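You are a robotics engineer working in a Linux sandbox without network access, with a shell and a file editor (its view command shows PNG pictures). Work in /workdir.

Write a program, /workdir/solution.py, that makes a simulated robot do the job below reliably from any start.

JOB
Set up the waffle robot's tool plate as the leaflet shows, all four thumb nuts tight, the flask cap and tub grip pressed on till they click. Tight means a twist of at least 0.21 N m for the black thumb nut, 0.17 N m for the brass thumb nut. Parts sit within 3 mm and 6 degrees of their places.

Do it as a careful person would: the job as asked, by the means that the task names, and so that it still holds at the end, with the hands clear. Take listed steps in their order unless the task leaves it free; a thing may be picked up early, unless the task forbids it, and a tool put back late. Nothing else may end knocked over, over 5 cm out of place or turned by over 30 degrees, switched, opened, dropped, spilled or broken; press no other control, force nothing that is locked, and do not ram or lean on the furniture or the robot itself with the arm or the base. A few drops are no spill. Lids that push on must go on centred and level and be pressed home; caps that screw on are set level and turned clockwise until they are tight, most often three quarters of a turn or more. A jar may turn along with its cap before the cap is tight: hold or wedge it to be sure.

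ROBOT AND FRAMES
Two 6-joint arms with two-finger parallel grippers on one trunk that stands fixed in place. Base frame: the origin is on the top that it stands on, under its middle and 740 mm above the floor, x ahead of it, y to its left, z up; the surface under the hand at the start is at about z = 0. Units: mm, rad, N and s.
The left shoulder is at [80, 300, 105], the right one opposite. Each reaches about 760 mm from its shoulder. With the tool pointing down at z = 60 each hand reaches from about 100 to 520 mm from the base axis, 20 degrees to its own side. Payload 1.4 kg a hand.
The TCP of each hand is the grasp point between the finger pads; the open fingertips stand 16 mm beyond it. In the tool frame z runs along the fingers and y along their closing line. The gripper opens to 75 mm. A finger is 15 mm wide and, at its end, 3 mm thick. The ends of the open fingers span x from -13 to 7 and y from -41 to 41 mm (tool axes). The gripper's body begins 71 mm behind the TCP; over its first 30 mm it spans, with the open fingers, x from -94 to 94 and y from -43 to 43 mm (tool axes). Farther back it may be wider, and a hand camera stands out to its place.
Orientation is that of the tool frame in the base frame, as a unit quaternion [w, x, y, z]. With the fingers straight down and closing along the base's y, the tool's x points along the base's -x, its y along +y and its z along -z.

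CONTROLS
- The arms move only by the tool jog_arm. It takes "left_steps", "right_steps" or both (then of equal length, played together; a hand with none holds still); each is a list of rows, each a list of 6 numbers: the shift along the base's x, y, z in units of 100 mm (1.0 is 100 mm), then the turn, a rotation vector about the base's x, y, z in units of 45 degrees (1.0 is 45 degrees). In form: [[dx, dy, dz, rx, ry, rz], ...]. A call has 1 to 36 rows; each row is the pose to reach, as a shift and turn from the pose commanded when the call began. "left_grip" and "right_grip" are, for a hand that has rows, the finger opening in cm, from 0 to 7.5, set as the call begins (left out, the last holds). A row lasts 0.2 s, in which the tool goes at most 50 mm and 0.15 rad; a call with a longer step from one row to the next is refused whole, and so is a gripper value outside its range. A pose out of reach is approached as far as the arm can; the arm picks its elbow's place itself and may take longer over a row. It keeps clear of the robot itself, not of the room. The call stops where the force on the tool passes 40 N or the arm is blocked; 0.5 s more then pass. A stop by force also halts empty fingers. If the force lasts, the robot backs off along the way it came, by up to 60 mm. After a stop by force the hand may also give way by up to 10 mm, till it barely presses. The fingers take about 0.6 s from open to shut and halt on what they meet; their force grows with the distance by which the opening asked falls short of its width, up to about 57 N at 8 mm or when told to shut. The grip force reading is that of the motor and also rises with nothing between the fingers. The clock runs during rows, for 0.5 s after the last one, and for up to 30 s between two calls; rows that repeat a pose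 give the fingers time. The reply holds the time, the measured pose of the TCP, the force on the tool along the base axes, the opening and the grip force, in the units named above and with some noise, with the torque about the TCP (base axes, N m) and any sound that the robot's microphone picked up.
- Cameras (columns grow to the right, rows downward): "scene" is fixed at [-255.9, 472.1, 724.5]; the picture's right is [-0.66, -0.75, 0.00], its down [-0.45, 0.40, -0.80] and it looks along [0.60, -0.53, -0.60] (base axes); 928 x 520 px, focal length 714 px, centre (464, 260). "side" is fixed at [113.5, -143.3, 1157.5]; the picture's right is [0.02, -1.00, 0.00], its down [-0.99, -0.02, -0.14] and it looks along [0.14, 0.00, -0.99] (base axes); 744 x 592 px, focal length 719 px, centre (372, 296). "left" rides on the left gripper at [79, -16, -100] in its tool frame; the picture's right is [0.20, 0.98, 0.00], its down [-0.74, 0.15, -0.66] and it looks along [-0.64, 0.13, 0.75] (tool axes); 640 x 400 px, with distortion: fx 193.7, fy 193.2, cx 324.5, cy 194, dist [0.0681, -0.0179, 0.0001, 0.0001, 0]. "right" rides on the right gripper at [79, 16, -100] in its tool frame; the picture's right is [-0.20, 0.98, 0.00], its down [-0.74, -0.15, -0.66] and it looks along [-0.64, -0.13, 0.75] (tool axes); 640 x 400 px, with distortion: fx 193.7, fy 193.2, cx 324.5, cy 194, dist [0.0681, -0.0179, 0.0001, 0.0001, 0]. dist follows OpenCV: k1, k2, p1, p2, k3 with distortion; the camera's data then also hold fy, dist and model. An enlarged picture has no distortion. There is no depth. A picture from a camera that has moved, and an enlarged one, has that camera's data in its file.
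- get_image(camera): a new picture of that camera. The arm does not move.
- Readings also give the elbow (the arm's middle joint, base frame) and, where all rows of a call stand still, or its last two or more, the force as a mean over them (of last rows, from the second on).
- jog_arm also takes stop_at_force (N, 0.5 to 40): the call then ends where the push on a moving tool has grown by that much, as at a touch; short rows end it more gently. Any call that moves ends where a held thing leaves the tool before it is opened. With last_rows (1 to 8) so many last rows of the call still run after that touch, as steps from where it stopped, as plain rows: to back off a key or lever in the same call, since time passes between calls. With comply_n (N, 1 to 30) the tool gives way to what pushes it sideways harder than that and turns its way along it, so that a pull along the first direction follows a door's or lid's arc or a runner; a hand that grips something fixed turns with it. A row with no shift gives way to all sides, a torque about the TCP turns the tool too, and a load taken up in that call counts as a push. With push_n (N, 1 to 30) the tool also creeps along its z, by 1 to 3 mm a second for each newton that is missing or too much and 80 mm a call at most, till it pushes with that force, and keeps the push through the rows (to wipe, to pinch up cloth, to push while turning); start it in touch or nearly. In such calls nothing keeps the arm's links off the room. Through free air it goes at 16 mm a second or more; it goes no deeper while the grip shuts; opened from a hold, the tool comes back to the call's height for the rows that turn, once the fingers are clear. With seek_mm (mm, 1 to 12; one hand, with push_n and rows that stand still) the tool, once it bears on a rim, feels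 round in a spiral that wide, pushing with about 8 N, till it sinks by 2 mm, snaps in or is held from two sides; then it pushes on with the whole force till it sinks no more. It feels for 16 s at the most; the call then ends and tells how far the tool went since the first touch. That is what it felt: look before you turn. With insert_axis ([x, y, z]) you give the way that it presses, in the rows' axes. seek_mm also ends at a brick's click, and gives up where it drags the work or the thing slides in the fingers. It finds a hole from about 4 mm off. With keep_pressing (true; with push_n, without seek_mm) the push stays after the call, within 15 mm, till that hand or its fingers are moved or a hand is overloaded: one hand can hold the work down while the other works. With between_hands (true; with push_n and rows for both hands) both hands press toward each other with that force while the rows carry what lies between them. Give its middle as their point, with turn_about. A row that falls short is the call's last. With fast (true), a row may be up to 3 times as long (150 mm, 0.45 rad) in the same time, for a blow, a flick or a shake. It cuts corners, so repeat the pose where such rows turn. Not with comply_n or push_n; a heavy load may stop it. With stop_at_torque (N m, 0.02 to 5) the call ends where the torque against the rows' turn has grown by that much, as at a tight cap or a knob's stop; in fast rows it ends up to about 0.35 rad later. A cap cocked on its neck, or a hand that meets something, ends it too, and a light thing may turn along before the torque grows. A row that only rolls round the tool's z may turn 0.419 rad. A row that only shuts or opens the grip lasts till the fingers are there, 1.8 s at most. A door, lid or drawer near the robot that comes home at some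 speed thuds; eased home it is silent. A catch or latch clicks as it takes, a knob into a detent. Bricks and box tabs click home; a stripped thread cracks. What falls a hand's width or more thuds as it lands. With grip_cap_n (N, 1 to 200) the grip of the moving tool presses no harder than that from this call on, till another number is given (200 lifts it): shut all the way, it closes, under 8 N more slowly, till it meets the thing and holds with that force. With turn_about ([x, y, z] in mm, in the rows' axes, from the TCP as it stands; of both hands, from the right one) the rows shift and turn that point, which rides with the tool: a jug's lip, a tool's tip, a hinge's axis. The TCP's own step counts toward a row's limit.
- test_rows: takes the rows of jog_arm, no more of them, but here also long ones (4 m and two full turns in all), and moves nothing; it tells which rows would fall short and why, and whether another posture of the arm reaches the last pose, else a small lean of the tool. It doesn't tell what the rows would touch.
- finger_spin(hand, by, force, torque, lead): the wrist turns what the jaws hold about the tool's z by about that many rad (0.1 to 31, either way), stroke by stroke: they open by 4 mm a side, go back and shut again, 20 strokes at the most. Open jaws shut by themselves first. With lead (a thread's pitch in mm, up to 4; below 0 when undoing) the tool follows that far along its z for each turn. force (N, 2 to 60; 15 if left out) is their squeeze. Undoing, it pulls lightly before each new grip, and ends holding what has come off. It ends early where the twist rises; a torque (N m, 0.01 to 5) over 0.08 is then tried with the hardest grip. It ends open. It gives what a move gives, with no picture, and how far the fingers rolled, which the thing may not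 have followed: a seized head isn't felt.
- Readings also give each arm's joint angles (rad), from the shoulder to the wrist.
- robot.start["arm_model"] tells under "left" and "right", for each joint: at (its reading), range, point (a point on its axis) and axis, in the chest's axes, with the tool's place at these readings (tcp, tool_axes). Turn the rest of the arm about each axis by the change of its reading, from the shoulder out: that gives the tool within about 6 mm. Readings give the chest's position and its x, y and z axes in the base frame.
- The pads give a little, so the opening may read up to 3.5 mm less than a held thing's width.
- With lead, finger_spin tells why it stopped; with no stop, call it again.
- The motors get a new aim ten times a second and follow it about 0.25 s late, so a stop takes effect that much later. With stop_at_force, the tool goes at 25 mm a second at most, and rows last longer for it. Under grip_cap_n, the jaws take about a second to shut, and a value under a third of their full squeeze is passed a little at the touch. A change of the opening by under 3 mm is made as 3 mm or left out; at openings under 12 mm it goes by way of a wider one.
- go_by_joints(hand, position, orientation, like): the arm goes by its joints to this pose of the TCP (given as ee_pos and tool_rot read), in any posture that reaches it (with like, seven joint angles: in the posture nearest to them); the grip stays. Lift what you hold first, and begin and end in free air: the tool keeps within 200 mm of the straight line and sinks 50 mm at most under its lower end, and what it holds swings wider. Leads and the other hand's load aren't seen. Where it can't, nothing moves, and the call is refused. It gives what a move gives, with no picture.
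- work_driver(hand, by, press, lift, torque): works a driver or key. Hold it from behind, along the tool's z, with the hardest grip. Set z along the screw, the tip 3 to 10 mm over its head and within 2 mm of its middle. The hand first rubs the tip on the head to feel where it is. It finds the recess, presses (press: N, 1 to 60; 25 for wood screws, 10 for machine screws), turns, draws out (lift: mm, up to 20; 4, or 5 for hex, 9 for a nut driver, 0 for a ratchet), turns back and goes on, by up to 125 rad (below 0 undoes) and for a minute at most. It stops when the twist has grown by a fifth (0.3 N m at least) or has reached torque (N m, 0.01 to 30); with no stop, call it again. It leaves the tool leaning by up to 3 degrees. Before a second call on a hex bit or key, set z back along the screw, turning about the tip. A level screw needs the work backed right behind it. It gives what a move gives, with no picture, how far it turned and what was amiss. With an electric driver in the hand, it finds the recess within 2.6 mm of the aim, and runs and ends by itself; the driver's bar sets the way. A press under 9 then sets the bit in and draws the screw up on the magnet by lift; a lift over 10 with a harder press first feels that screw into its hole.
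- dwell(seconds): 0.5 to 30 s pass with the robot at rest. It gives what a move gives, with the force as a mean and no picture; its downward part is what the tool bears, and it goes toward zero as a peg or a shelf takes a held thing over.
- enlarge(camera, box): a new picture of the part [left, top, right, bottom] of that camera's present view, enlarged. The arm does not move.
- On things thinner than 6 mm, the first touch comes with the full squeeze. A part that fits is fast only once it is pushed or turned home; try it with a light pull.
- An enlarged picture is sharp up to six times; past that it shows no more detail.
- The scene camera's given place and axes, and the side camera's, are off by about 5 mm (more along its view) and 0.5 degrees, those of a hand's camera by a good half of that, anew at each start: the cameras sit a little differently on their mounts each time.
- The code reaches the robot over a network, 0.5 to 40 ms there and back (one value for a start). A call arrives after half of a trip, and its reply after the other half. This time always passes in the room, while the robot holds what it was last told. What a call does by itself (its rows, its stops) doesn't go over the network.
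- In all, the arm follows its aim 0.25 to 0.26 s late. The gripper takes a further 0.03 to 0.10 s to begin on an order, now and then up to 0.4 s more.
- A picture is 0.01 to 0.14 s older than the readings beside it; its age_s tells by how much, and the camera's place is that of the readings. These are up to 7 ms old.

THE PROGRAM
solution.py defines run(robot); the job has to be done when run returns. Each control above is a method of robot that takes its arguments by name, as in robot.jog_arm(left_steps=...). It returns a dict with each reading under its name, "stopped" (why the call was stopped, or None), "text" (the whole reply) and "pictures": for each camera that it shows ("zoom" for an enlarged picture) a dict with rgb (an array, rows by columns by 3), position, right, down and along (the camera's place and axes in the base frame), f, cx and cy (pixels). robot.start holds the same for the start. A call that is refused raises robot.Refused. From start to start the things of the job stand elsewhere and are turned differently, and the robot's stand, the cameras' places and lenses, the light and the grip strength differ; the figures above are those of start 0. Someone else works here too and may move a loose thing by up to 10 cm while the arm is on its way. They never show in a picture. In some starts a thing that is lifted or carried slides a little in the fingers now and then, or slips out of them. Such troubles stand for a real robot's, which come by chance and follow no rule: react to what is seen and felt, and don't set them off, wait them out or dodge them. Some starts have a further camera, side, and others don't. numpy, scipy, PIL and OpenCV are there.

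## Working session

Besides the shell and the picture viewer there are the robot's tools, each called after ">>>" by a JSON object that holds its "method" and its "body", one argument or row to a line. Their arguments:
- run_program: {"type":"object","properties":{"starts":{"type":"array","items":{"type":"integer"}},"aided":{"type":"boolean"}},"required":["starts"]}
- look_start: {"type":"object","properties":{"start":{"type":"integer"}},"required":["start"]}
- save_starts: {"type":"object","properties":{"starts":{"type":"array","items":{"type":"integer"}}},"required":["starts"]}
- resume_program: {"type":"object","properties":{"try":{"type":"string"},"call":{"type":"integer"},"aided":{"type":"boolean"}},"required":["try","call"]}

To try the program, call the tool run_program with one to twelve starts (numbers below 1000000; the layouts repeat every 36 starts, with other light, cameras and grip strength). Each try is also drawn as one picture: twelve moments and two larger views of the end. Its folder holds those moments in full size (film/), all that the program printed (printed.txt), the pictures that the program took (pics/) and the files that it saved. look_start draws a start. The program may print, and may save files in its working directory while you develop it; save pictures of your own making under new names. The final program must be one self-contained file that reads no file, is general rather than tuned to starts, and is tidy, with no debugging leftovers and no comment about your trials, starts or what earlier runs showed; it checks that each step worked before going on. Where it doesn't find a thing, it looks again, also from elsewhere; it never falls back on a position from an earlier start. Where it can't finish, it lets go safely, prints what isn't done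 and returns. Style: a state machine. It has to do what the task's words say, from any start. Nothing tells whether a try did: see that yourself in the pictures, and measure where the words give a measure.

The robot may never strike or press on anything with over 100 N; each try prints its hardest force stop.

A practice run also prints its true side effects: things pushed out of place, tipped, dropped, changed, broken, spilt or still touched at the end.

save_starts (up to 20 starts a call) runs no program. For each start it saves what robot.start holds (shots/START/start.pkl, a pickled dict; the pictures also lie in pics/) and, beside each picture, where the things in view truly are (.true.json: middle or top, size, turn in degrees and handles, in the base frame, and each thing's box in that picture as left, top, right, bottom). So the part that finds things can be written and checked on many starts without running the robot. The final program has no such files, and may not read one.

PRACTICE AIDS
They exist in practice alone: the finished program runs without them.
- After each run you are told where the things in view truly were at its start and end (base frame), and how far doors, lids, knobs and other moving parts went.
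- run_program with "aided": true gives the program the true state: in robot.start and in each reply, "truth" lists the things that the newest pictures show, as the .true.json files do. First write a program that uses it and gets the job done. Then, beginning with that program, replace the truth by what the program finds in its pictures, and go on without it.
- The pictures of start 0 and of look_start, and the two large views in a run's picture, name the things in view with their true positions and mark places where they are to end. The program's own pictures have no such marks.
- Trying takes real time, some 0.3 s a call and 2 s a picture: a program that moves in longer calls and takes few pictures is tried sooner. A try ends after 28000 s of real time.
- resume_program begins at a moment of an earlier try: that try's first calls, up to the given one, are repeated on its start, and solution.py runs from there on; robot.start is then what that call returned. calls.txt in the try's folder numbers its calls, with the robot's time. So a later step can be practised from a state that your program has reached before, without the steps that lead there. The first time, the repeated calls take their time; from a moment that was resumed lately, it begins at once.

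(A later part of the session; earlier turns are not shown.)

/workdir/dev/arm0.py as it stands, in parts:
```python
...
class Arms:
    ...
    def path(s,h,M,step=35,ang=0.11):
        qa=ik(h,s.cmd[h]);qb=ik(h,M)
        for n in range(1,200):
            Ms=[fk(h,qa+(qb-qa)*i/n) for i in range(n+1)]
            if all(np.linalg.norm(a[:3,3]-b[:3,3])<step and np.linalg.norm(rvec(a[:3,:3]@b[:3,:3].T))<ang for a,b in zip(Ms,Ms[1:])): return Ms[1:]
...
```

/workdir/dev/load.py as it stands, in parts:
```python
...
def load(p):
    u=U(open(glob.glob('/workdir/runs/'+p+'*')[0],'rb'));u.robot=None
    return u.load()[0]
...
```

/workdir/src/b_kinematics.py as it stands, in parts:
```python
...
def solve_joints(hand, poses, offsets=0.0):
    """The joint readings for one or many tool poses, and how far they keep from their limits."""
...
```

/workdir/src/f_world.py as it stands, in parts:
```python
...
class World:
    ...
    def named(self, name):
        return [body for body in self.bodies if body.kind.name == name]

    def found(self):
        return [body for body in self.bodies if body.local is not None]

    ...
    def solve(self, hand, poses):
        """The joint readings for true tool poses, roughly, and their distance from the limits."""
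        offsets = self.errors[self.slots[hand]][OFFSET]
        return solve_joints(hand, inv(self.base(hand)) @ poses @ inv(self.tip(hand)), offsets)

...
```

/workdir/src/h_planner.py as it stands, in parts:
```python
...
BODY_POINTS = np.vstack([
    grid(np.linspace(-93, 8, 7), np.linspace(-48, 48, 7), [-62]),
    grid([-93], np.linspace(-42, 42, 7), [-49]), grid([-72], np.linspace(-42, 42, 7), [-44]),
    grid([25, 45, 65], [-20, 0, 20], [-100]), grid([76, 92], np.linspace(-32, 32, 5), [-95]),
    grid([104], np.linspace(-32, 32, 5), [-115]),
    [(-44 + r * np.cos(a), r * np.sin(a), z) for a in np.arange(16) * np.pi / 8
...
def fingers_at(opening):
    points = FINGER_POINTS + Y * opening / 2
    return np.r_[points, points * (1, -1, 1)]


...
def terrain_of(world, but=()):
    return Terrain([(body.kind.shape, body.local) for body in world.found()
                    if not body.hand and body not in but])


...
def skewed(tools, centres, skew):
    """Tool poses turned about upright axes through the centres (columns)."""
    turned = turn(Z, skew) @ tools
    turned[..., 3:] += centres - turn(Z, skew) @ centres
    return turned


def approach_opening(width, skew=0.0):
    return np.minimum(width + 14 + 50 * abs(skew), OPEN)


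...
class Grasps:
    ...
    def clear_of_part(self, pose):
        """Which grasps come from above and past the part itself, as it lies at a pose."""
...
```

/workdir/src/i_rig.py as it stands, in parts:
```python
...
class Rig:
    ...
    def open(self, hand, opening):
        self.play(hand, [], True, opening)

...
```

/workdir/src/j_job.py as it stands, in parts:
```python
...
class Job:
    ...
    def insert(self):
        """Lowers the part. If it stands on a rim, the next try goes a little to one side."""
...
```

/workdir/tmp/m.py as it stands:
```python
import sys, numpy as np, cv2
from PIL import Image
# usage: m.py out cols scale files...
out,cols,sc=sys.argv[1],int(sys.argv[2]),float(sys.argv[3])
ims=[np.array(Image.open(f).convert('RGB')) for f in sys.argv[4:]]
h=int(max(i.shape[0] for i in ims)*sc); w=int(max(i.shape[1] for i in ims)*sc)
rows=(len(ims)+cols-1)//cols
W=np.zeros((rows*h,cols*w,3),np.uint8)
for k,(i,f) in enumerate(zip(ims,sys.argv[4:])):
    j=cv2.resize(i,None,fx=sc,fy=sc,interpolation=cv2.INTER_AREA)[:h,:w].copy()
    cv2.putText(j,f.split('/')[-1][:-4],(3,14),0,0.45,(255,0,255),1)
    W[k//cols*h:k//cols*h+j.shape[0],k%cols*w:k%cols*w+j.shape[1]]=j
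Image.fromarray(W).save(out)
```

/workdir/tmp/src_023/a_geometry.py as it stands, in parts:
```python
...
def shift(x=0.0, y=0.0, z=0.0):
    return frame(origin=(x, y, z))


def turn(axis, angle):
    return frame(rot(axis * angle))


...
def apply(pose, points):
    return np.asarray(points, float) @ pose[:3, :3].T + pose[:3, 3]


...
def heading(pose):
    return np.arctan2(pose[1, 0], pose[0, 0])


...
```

View /workdir/tmp/o.png

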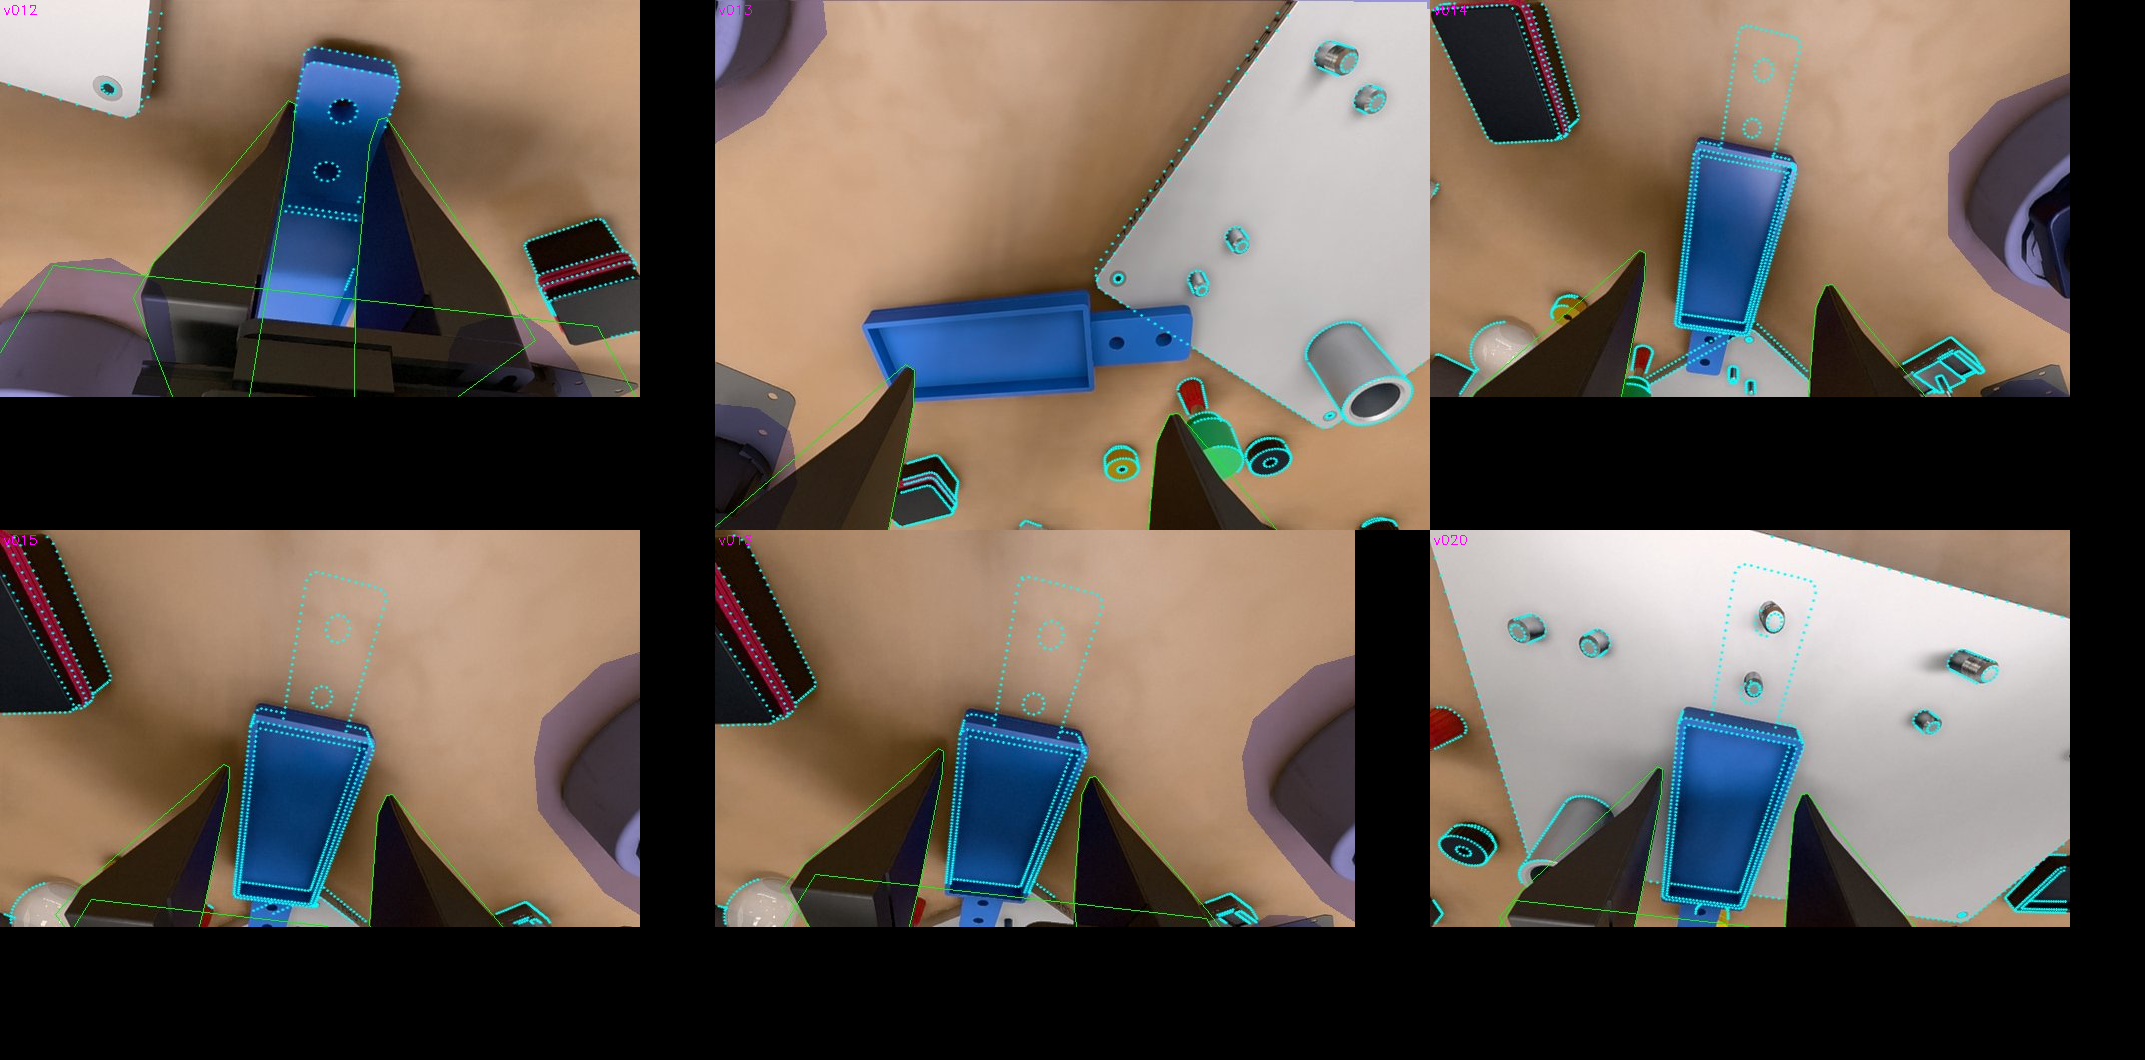

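```bash
cd /workdir; cat tmp/p.py; sed -n 1,60p dev/data.py; cat > tmp/sup.py <<'E'
import re,glob,collections,numpy as np,sys
D=collections.defaultdict(list)
for fn in sum([glob.glob('runs/%s_*/log.txt'%r) for r in sys.argv[1:]],[]):
    st=None;k=None
    for l in open(fn):
        m=re.match(r'\[\d+\|\d+s\] ([A-Z_]+) ?(\w*)',l)
        if m:
            st=m[1]
            if st=='APPROACH': k=m[2]
        elif ' view ' in l and st in('APPROACH','GRASP','CARRY','ALIGN','RELEASE'):
            s=[float(x) for x in re.findall(k+r' ([0-9.]+)',l)]
            D[k,st].append(max(s) if s else -1)
for k in dict.fromkeys(a for a,b in D):
    print('%-7s'%k,' | '.join('%s %s'%(st[:3],np.percentile(D[k,st],[0,10,50]).round(2)) for st in('APPROACH','GRASP','CARRY','ALIGN','RELEASE') if D[k,st]))
E
python3 tmp/sup.py 023 025 026
```

```text
import sys; sys.path.insert(0,'/workdir/dev')
from data import *
from h_planner import *
PY=[-150,150,-250,-150,-250,-150,50,250,-250,-150,-150,-150,-150,150]
GR=[(476,-342),(684,-79),(446,-361),(490,-314),(551,-334),(439,-50),(624,-186),(442,373),(517,-488),(464,-142),(550,-458),(536,-398),(449,-265),(455,268)]
G={n:Grasps(k) for n,k in KINDS.items() if k.pinches}
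for st in map(int,sys.argv[1:]):
    w=World([],{h:np.zeros(6) for h in SIDES})
    for n,M in truth(st): [b for b in w.named(n) if b.local is None][0].local=M
    P=shift(315,PY[st])@turn(Z,-np.pi/2);w.named('plate')[0].local=P
    w.named('stand')[0].local=shift(495,PY[st]-300);w.named('leaflet')[0].local=P@shift(-30,265)
    w.named('grip')[0].local=shift(*GR[st])@turn(Z,st*1.)@shift(y=13.5)@KINDS['grip'].rests[0]
    t=time.time();out=[]
    for s in leaflet_steps():
        goal=w.named(s.base)[0].local@shift(*s.seat)
        b=[b for b in w.named(s.part) if not b.fitted][0];txt=s.part+':'
        for i in range(5):
            m=plan_move(w,b,s,goal,G[s.part])
            if m is None: txt+='NONE(%d,%d)'%tuple(b.local[:2,3]);break
            T=b.local@m.twin@m.grasp;T2=m.target@m.grasp
            tl=lambda T:round(np.degrees(np.arcsin(-T[2,0])))
            txt+='%s%d/%d'%(m.hand[0],m.width,tl(T))+('>%d'%tl(T2) if tl(T2)!=tl(T) else '')+('s%d'%np.degrees(m.skew) if m.skew else '')+','
            b.local=m.target
            if m.final: break
        b.local=goal;b.fitted=True;out.append(txt[:-1])
    print(st,round(time.time()-t),' '.join(out),flush=True)
import sys,glob,json,pickle,os,time
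sys.path.insert(0,'/workdir/src')
from f_world import *
from PIL import Image
np.set_printoptions(precision=2,suppress=True,linewidth=200)
NAMES={'fork dock':('dock',27.5),'flask holder':('holder',27.5),'tub cradle':('cradle',27.5),'fork body':('body',0),'fork skewer':('skewer',-44),'fork clamp':('clamp',0),'small flask':('flask',0),'small batter tub':('tub',0),'corded pull block':('pull',0),'oil brush':('brush',0),'black thumb nut':('nut',0),'brass thumb nut':('brass',0),'flask cap':('cap',0)}
def truth(st):
    out={}
    for f in glob.glob(f'/workdir/shots/{st%36}/pics/*.true.json'):
        for t in json.load(open(f))['things']:
            if t['name'] not in NAMES: continue
            n,dy=NAMES[t['name']];out[n,tuple(t['centre'])]=shift(*t['centre'][:2],0)@turn(Z,t['yaw']*DEG)@shift(y=dy)
    return [(k[0],M) for k,M in out.items()]
def load(st):
    f=f'/workdir/tmp/sv_{st}.pkl'
    if not os.path.exists(f):
        L=pickle.load(open(glob.glob(f'/workdir/runs/00[78]_start{st}/log.pkl')[0],'rb'))
        pickle.dump([dict(cam=e['cam'],pic=stitch(e['base'],e['tiles']),read=e['read']) for e in L],open(f,'wb'))
    return pickle.load(open(f,'rb'))
def mkview(w,e):
    v=View(e['cam'],e['pic'])
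    for h in SIDES: w.follow(h,solve_joints(h,v.given@inv(camera_mount(h)) if h==e['cam'] else read_pose(e['read'],h))[0])
    if v.camera in SIDES:
        v.joints=w.joints[v.camera]
        if w.fingers[v.camera].misses==0 and not getattr(w,'cal'+v.camera,0): setattr(w,'cal'+v.camera,w.observe_fingers(v))
        w.fingers[v.camera].misses=0;back=inv(w.mount(v.camera))
        v.screens=[(PALM,back)]+[(FINGERS[s],back@shift(y=s*37.5)) for s in (1,-1)]
    w.aim(v);block_robot(v,{h:w.links(h) for h in SIDES});return v
def newworld(L): return World([e['cam'] for e in L if e['cam'] not in SIDES],{h:np.zeros(6) for h in SIDES})
def draw(w,v,sc=1,extra=()):
    im=(255*(v.rgb/255.)**.8).astype(np.uint8);im[v.blocked>0]=im[v.blocked>0]*(.7,.7,1)
    im=cv2.resize(im,None,fx=sc,fy=sc,interpolation=cv2.INTER_CUBIC)
    def dots(P,c):
        u,z=v.project(P)
        for p in u[(z>10)&v.within(u)]: cv2.circle(im,tuple(int(round(x*16)) for x in (p+.5)*sc-.5),12,c,-1,cv2.LINE_AA,4)
    for b in w.found(): dots(w.shown_edges(v,b)[:,:3],(0,255,255) if not b.misses else (255,0,255))
    for sh,M in v.screens:
        for s in sh.solids:
            u,z=v.project(apply(v.pose@M,s));u=u[z>10]
            if len(u)>2: cv2.polylines(im,[cv2.convexHull((np.clip(u,-1e4,1e4)*sc).astype(np.int32))],True,(0,255,0),1)
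    for P in extra: dots(P,(255,0,0))
    return im
def save(im,f): Image.fromarray(im).save(f)
STARTS=list(range(14))
cradle  APP [0.15 0.79 0.9 ] | GRA [0.65 0.79 0.87] | CAR [0.65 0.8  0.82] | ALI [0.66 0.8  0.82] | REL [0.7  0.82 0.87]
holder  APP [0.08 0.92 0.97] | GRA [0.88 0.88 0.94] | CAR [0.87 0.88 0.92] | ALI [0.88 0.9  0.94] | REL [0.93 0.94 0.96]
dock    APP [0.66 0.66 0.8 ] | GRA [0.5  0.55 0.76] | CAR [0.56 0.6  0.77] | ALI [0.6  0.64 0.78] | REL [0.6  0.64 0.78]
nut     APP [0.16 0.81 0.89] | GRA [0.8  0.81 0.86] | CAR [0.71 0.72 0.76] | ALI [0.68 0.7  0.73] | REL [0.78 0.8  0.82]
body    APP [0.92 0.93 0.96] | GRA [0.88 0.88 0.9 ] | CAR [0.91 0.91 0.91] | ALI [0.88 0.88 0.9 ] | REL [0.96 0.96 0.96]
skewer  APP [0.94 0.94 0.97] | GRA [0.83 0.84 0.88] | CAR [0.84 0.84 0.92] | ALI [0.83 0.85 0.97] | REL [0.97 0.97 0.98]
clamp   APP [0.98 0.98 0.99] | GRA [0.99 0.99 0.99] | CAR [0.96 0.96 0.98] | ALI [0.96 0.96 0.96] | REL [0.9  0.91 0.94]
brass   APP [0.93 0.93 0.94] | GRA [0.89 0.89 0.9 ] | CAR [0.89 0.89 0.9 ] | ALI [0.91 0.91 0.91] | REL [0.84 0.85 0.88]
tub     APP [0.66 0.7  0.77] | GRA [0.59 0.66 0.72] | CAR [0.64 0.65 0.73] | ALI [0.46 0.63 0.72] | REL [0.67 0.73 0.8 ]
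flask   APP [0.78 0.87 0.9 ] | GRA [0.83 0.86 0.92] | CAR [0.77 0.8  0.92] | ALI [0.74 0.74 0.87] | REL [0.74 0.75 0.86]
grip    APP [0.36 0.83 0.92] | GRA [0.8  0.89 0.96] | CAR [0.77 0.93 0.97] | ALI [0.76 0.85 0.93] | REL [0.4  0.84 0.97]
cap     APP [0.96 0.97 0.98] | GRA [0.95 0.95 0.97] | CAR [0.98 0.98 0.99] | ALI [0.99 0.99 0.99] | REL [0.98 0.98 0.99]
brush   APP [0.92 0.92 0.94] | GRA [0.86 0.86 0.87] | CAR [0.79 0.81 0.86] | ALI [0.78 0.82 0.87] | REL [0.93 0.95 0.98]
pull    APP [0.9  0.9  0.93] | GRA [0.83 0.86 0.94] | CAR [0.83 0.85 0.92] | ALI [0.82 0.82 0.91] | REL [0.86 0.86 0.88]
```

```bash
cd /workdir; (python3 tmp/p.py 0 1 2 3 4 5 6 > tmp/pa.txt & python3 tmp/p.py 7 8 9 10 11 12 13 > tmp/pb.txt; wait); grep -h -o -E "^[0-9]+ |[a-z]+:[^ ]*(NONE|s-?[0-9]+|/[4-9][0-9])[^ ]*" tmp/pa.txt tmp/pb.txt | paste -sd' ' | sed 's/ \([0-9]*\)  /\n\1 /g'; cat > tmp/x0.py <<'E'
import sys;sys.path.insert(0,'src')
from h_planner import *
for tilt in range(20,75,5):
    o=[]
    for z in (20,35):
        rs=np.arange(400,760,2.);T=np.array([shift(60+r,-300,z)@turn(Y,-tilt*DEG)@FINGERS_DOWN for r in rs])
        j,sp=solve_joints('right',T);ok=sp>0.5*DEG
        o.append((rs[ok].max(),(j[ok][-1]/DEG).round(0)[1:4],round(apply(T[0],BODY_POINTS)[:,2].min())))
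    print(tilt,o)
E
python3 tmp/x0.py
```

```text
0  grip:r32/0,l32/50>-40,r32/0
1 nut:r28/40 grip:NONE(672,-71
2 tub:r50/30s10,r50/0 grip:r32/0,l32/50>-40,r32/0
3 grip:r32/0,r32/50>-40,r32/0
4 grip:r32/30,r32/50>-40,r32/0 pull:r51/40s-10,r51/10
5 grip:r32/10,r32/50>-40,r32/0
6 grip:r32/50>-40s-10,r32/10
7 grip:l32/0,r32/50>-40,l32/0
8 grip:r27/20,l32/50>-40,r32/0
9 grip:r32/0,l32/50>-40,r32/0
10 grip:r27/20s-20,l32/50>-40,r32/0
11 grip:r32/10,r32/50>-40,r32/0
12 flask:r21/40 grip:r32/0,r32/50>-40,r32/0
13 grip:l32/0,r32/50>-40,l32/0
20 [(np.float64(542.0), array([ 61., -53., -28.]), 76), (np.float64(538.0), array([ 60., -54., -25.]), 91)]
25 [(np.float64(564.0), array([ 61., -53., -33.]), 67), (np.float64(560.0), array([ 60., -54., -31.]), 82)]
30 [(np.float64(588.0), array([ 63., -55., -38.]), 56), (np.float64(582.0), array([ 60., -53., -37.]), 71)]
35 [(np.float64(610.0), array([ 64., -55., -44.]), 45), (np.float64(604.0), array([ 61., -53., -43.]), 60)]
40 [(np.float64(630.0), array([ 64., -53., -51.]), 34), (np.float64(626.0), array([ 62., -53., -49.]), 49)]
45 [(np.float64(652.0), array([ 66., -54., -57.]), 22), (np.float64(648.0), array([ 64., -54., -55.]), 37)]
50 [(np.float64(672.0), array([ 68., -54., -63.]), 11), (np.float64(668.0), array([ 65., -54., -62.]), 26)]
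55 [(np.float64(690.0), array([ 69., -54., -70.]), -1), (np.float64(688.0), array([ 68., -55., -68.]), 14)]
60 [(np.float64(706.0), array([ 70., -53., -78.]), -13), (np.float64(704.0), array([ 69., -53., -76.]), 2)]
65 [(np.float64(722.0), array([ 72., -53., -84.]), -26), (np.float64(720.0), array([ 71., -53., -82.]), -11)]
70 [(np.float64(736.0), array([ 75., -54., -91.]), -38), (np.float64(734.0), array([ 73., -53., -89.]), -23)]
```

```bash
cd /workdir; ls runs/026_start1/*.pkl | tail -30 | head -8; cat > tmp/x0.py <<'E'
import sys;sys.path.insert(0,'dev')
from load import *
J=load('026_start1/s0190_choose');w=J.world
b=w.named('grip')[0];print(apply(b.local,(0,0,13.5)),b.local[:3,:3].round(2),w.named('leaflet')[0].local[:3,3],np.degrees(heading(w.named('leaflet')[0].local)))
for o in w.found():
    if o.kind.name in('nut','brass','dock','body','clamp','skewer'): o.local=None
G=J.grasps[b.kind];ter=terrain_of(w,[b])
for skew in (0,10,-10,20,-20,30,-30,40,-40):
  for tw_ in b.kind.symmetries:
    P=b.local@tw_;c=G.clear_of_part(P);T=skewed(P@G.tools[c],P@G.centres[c][:,:,None],skew*DEG)
    sp=w.solve('right',T)[1];k=sp>0
    for t,s,wd in zip(T[k],sp[k],G.widths[c][k]):
        print(skew,wd,'tilt %d sp %.1f'%(np.degrees(np.arccos(-t[2,2])),s/DEG),'z %.0f body %.0f fing %.1f'%(t[2,3],ter.gap(ter.broad,t,BODY_POINTS),ter.gap(ter.narrow,t,fingers_at(approach_opening(wd,skew*DEG)))))
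E
python3 tmp/x0.py; python3 tmp/m.py tmp/o.png 2 1 runs/026_start1/v001.jpg runs/026_start1/v0$(ls runs/026_start1/v*.jpg | tail -1 | grep -o '[0-9][0-9].jpg')
```

```text
runs/026_start1/s0074_search.pkl
runs/026_start1/s0080_choose.pkl
runs/026_start1/s0104_choose.pkl
runs/026_start1/s0127_choose.pkl
runs/026_start1/s0159_choose.pkl
runs/026_start1/s0185_choose.pkl
runs/026_start1/s0185_search.pkl
runs/026_start1/s0190_choose.pkl
[678.27 -67.19  11.  ] [[ 0.97 -0.    0.24]
 [ 0.24  0.   -0.97]
 [ 0.    1.    0.  ]] [565.11 235.45  -0.25] -93.57705466139421
-40 32 tilt 59 sp 1.2 z 15 body -18 fing 1.8
-40 32 tilt 59 sp 1.5 z 16 body -17 fing 2.8
-40 32 tilt 59 sp 1.8 z 17 body -16 fing 3.8
-40 32 tilt 59 sp 2.0 z 18 body -15 fing 4.8
-40 32 tilt 59 sp 2.3 z 19 body -14 fing 5.8
-40 32 tilt 59 sp 2.5 z 20 body -13 fing 6.8
```

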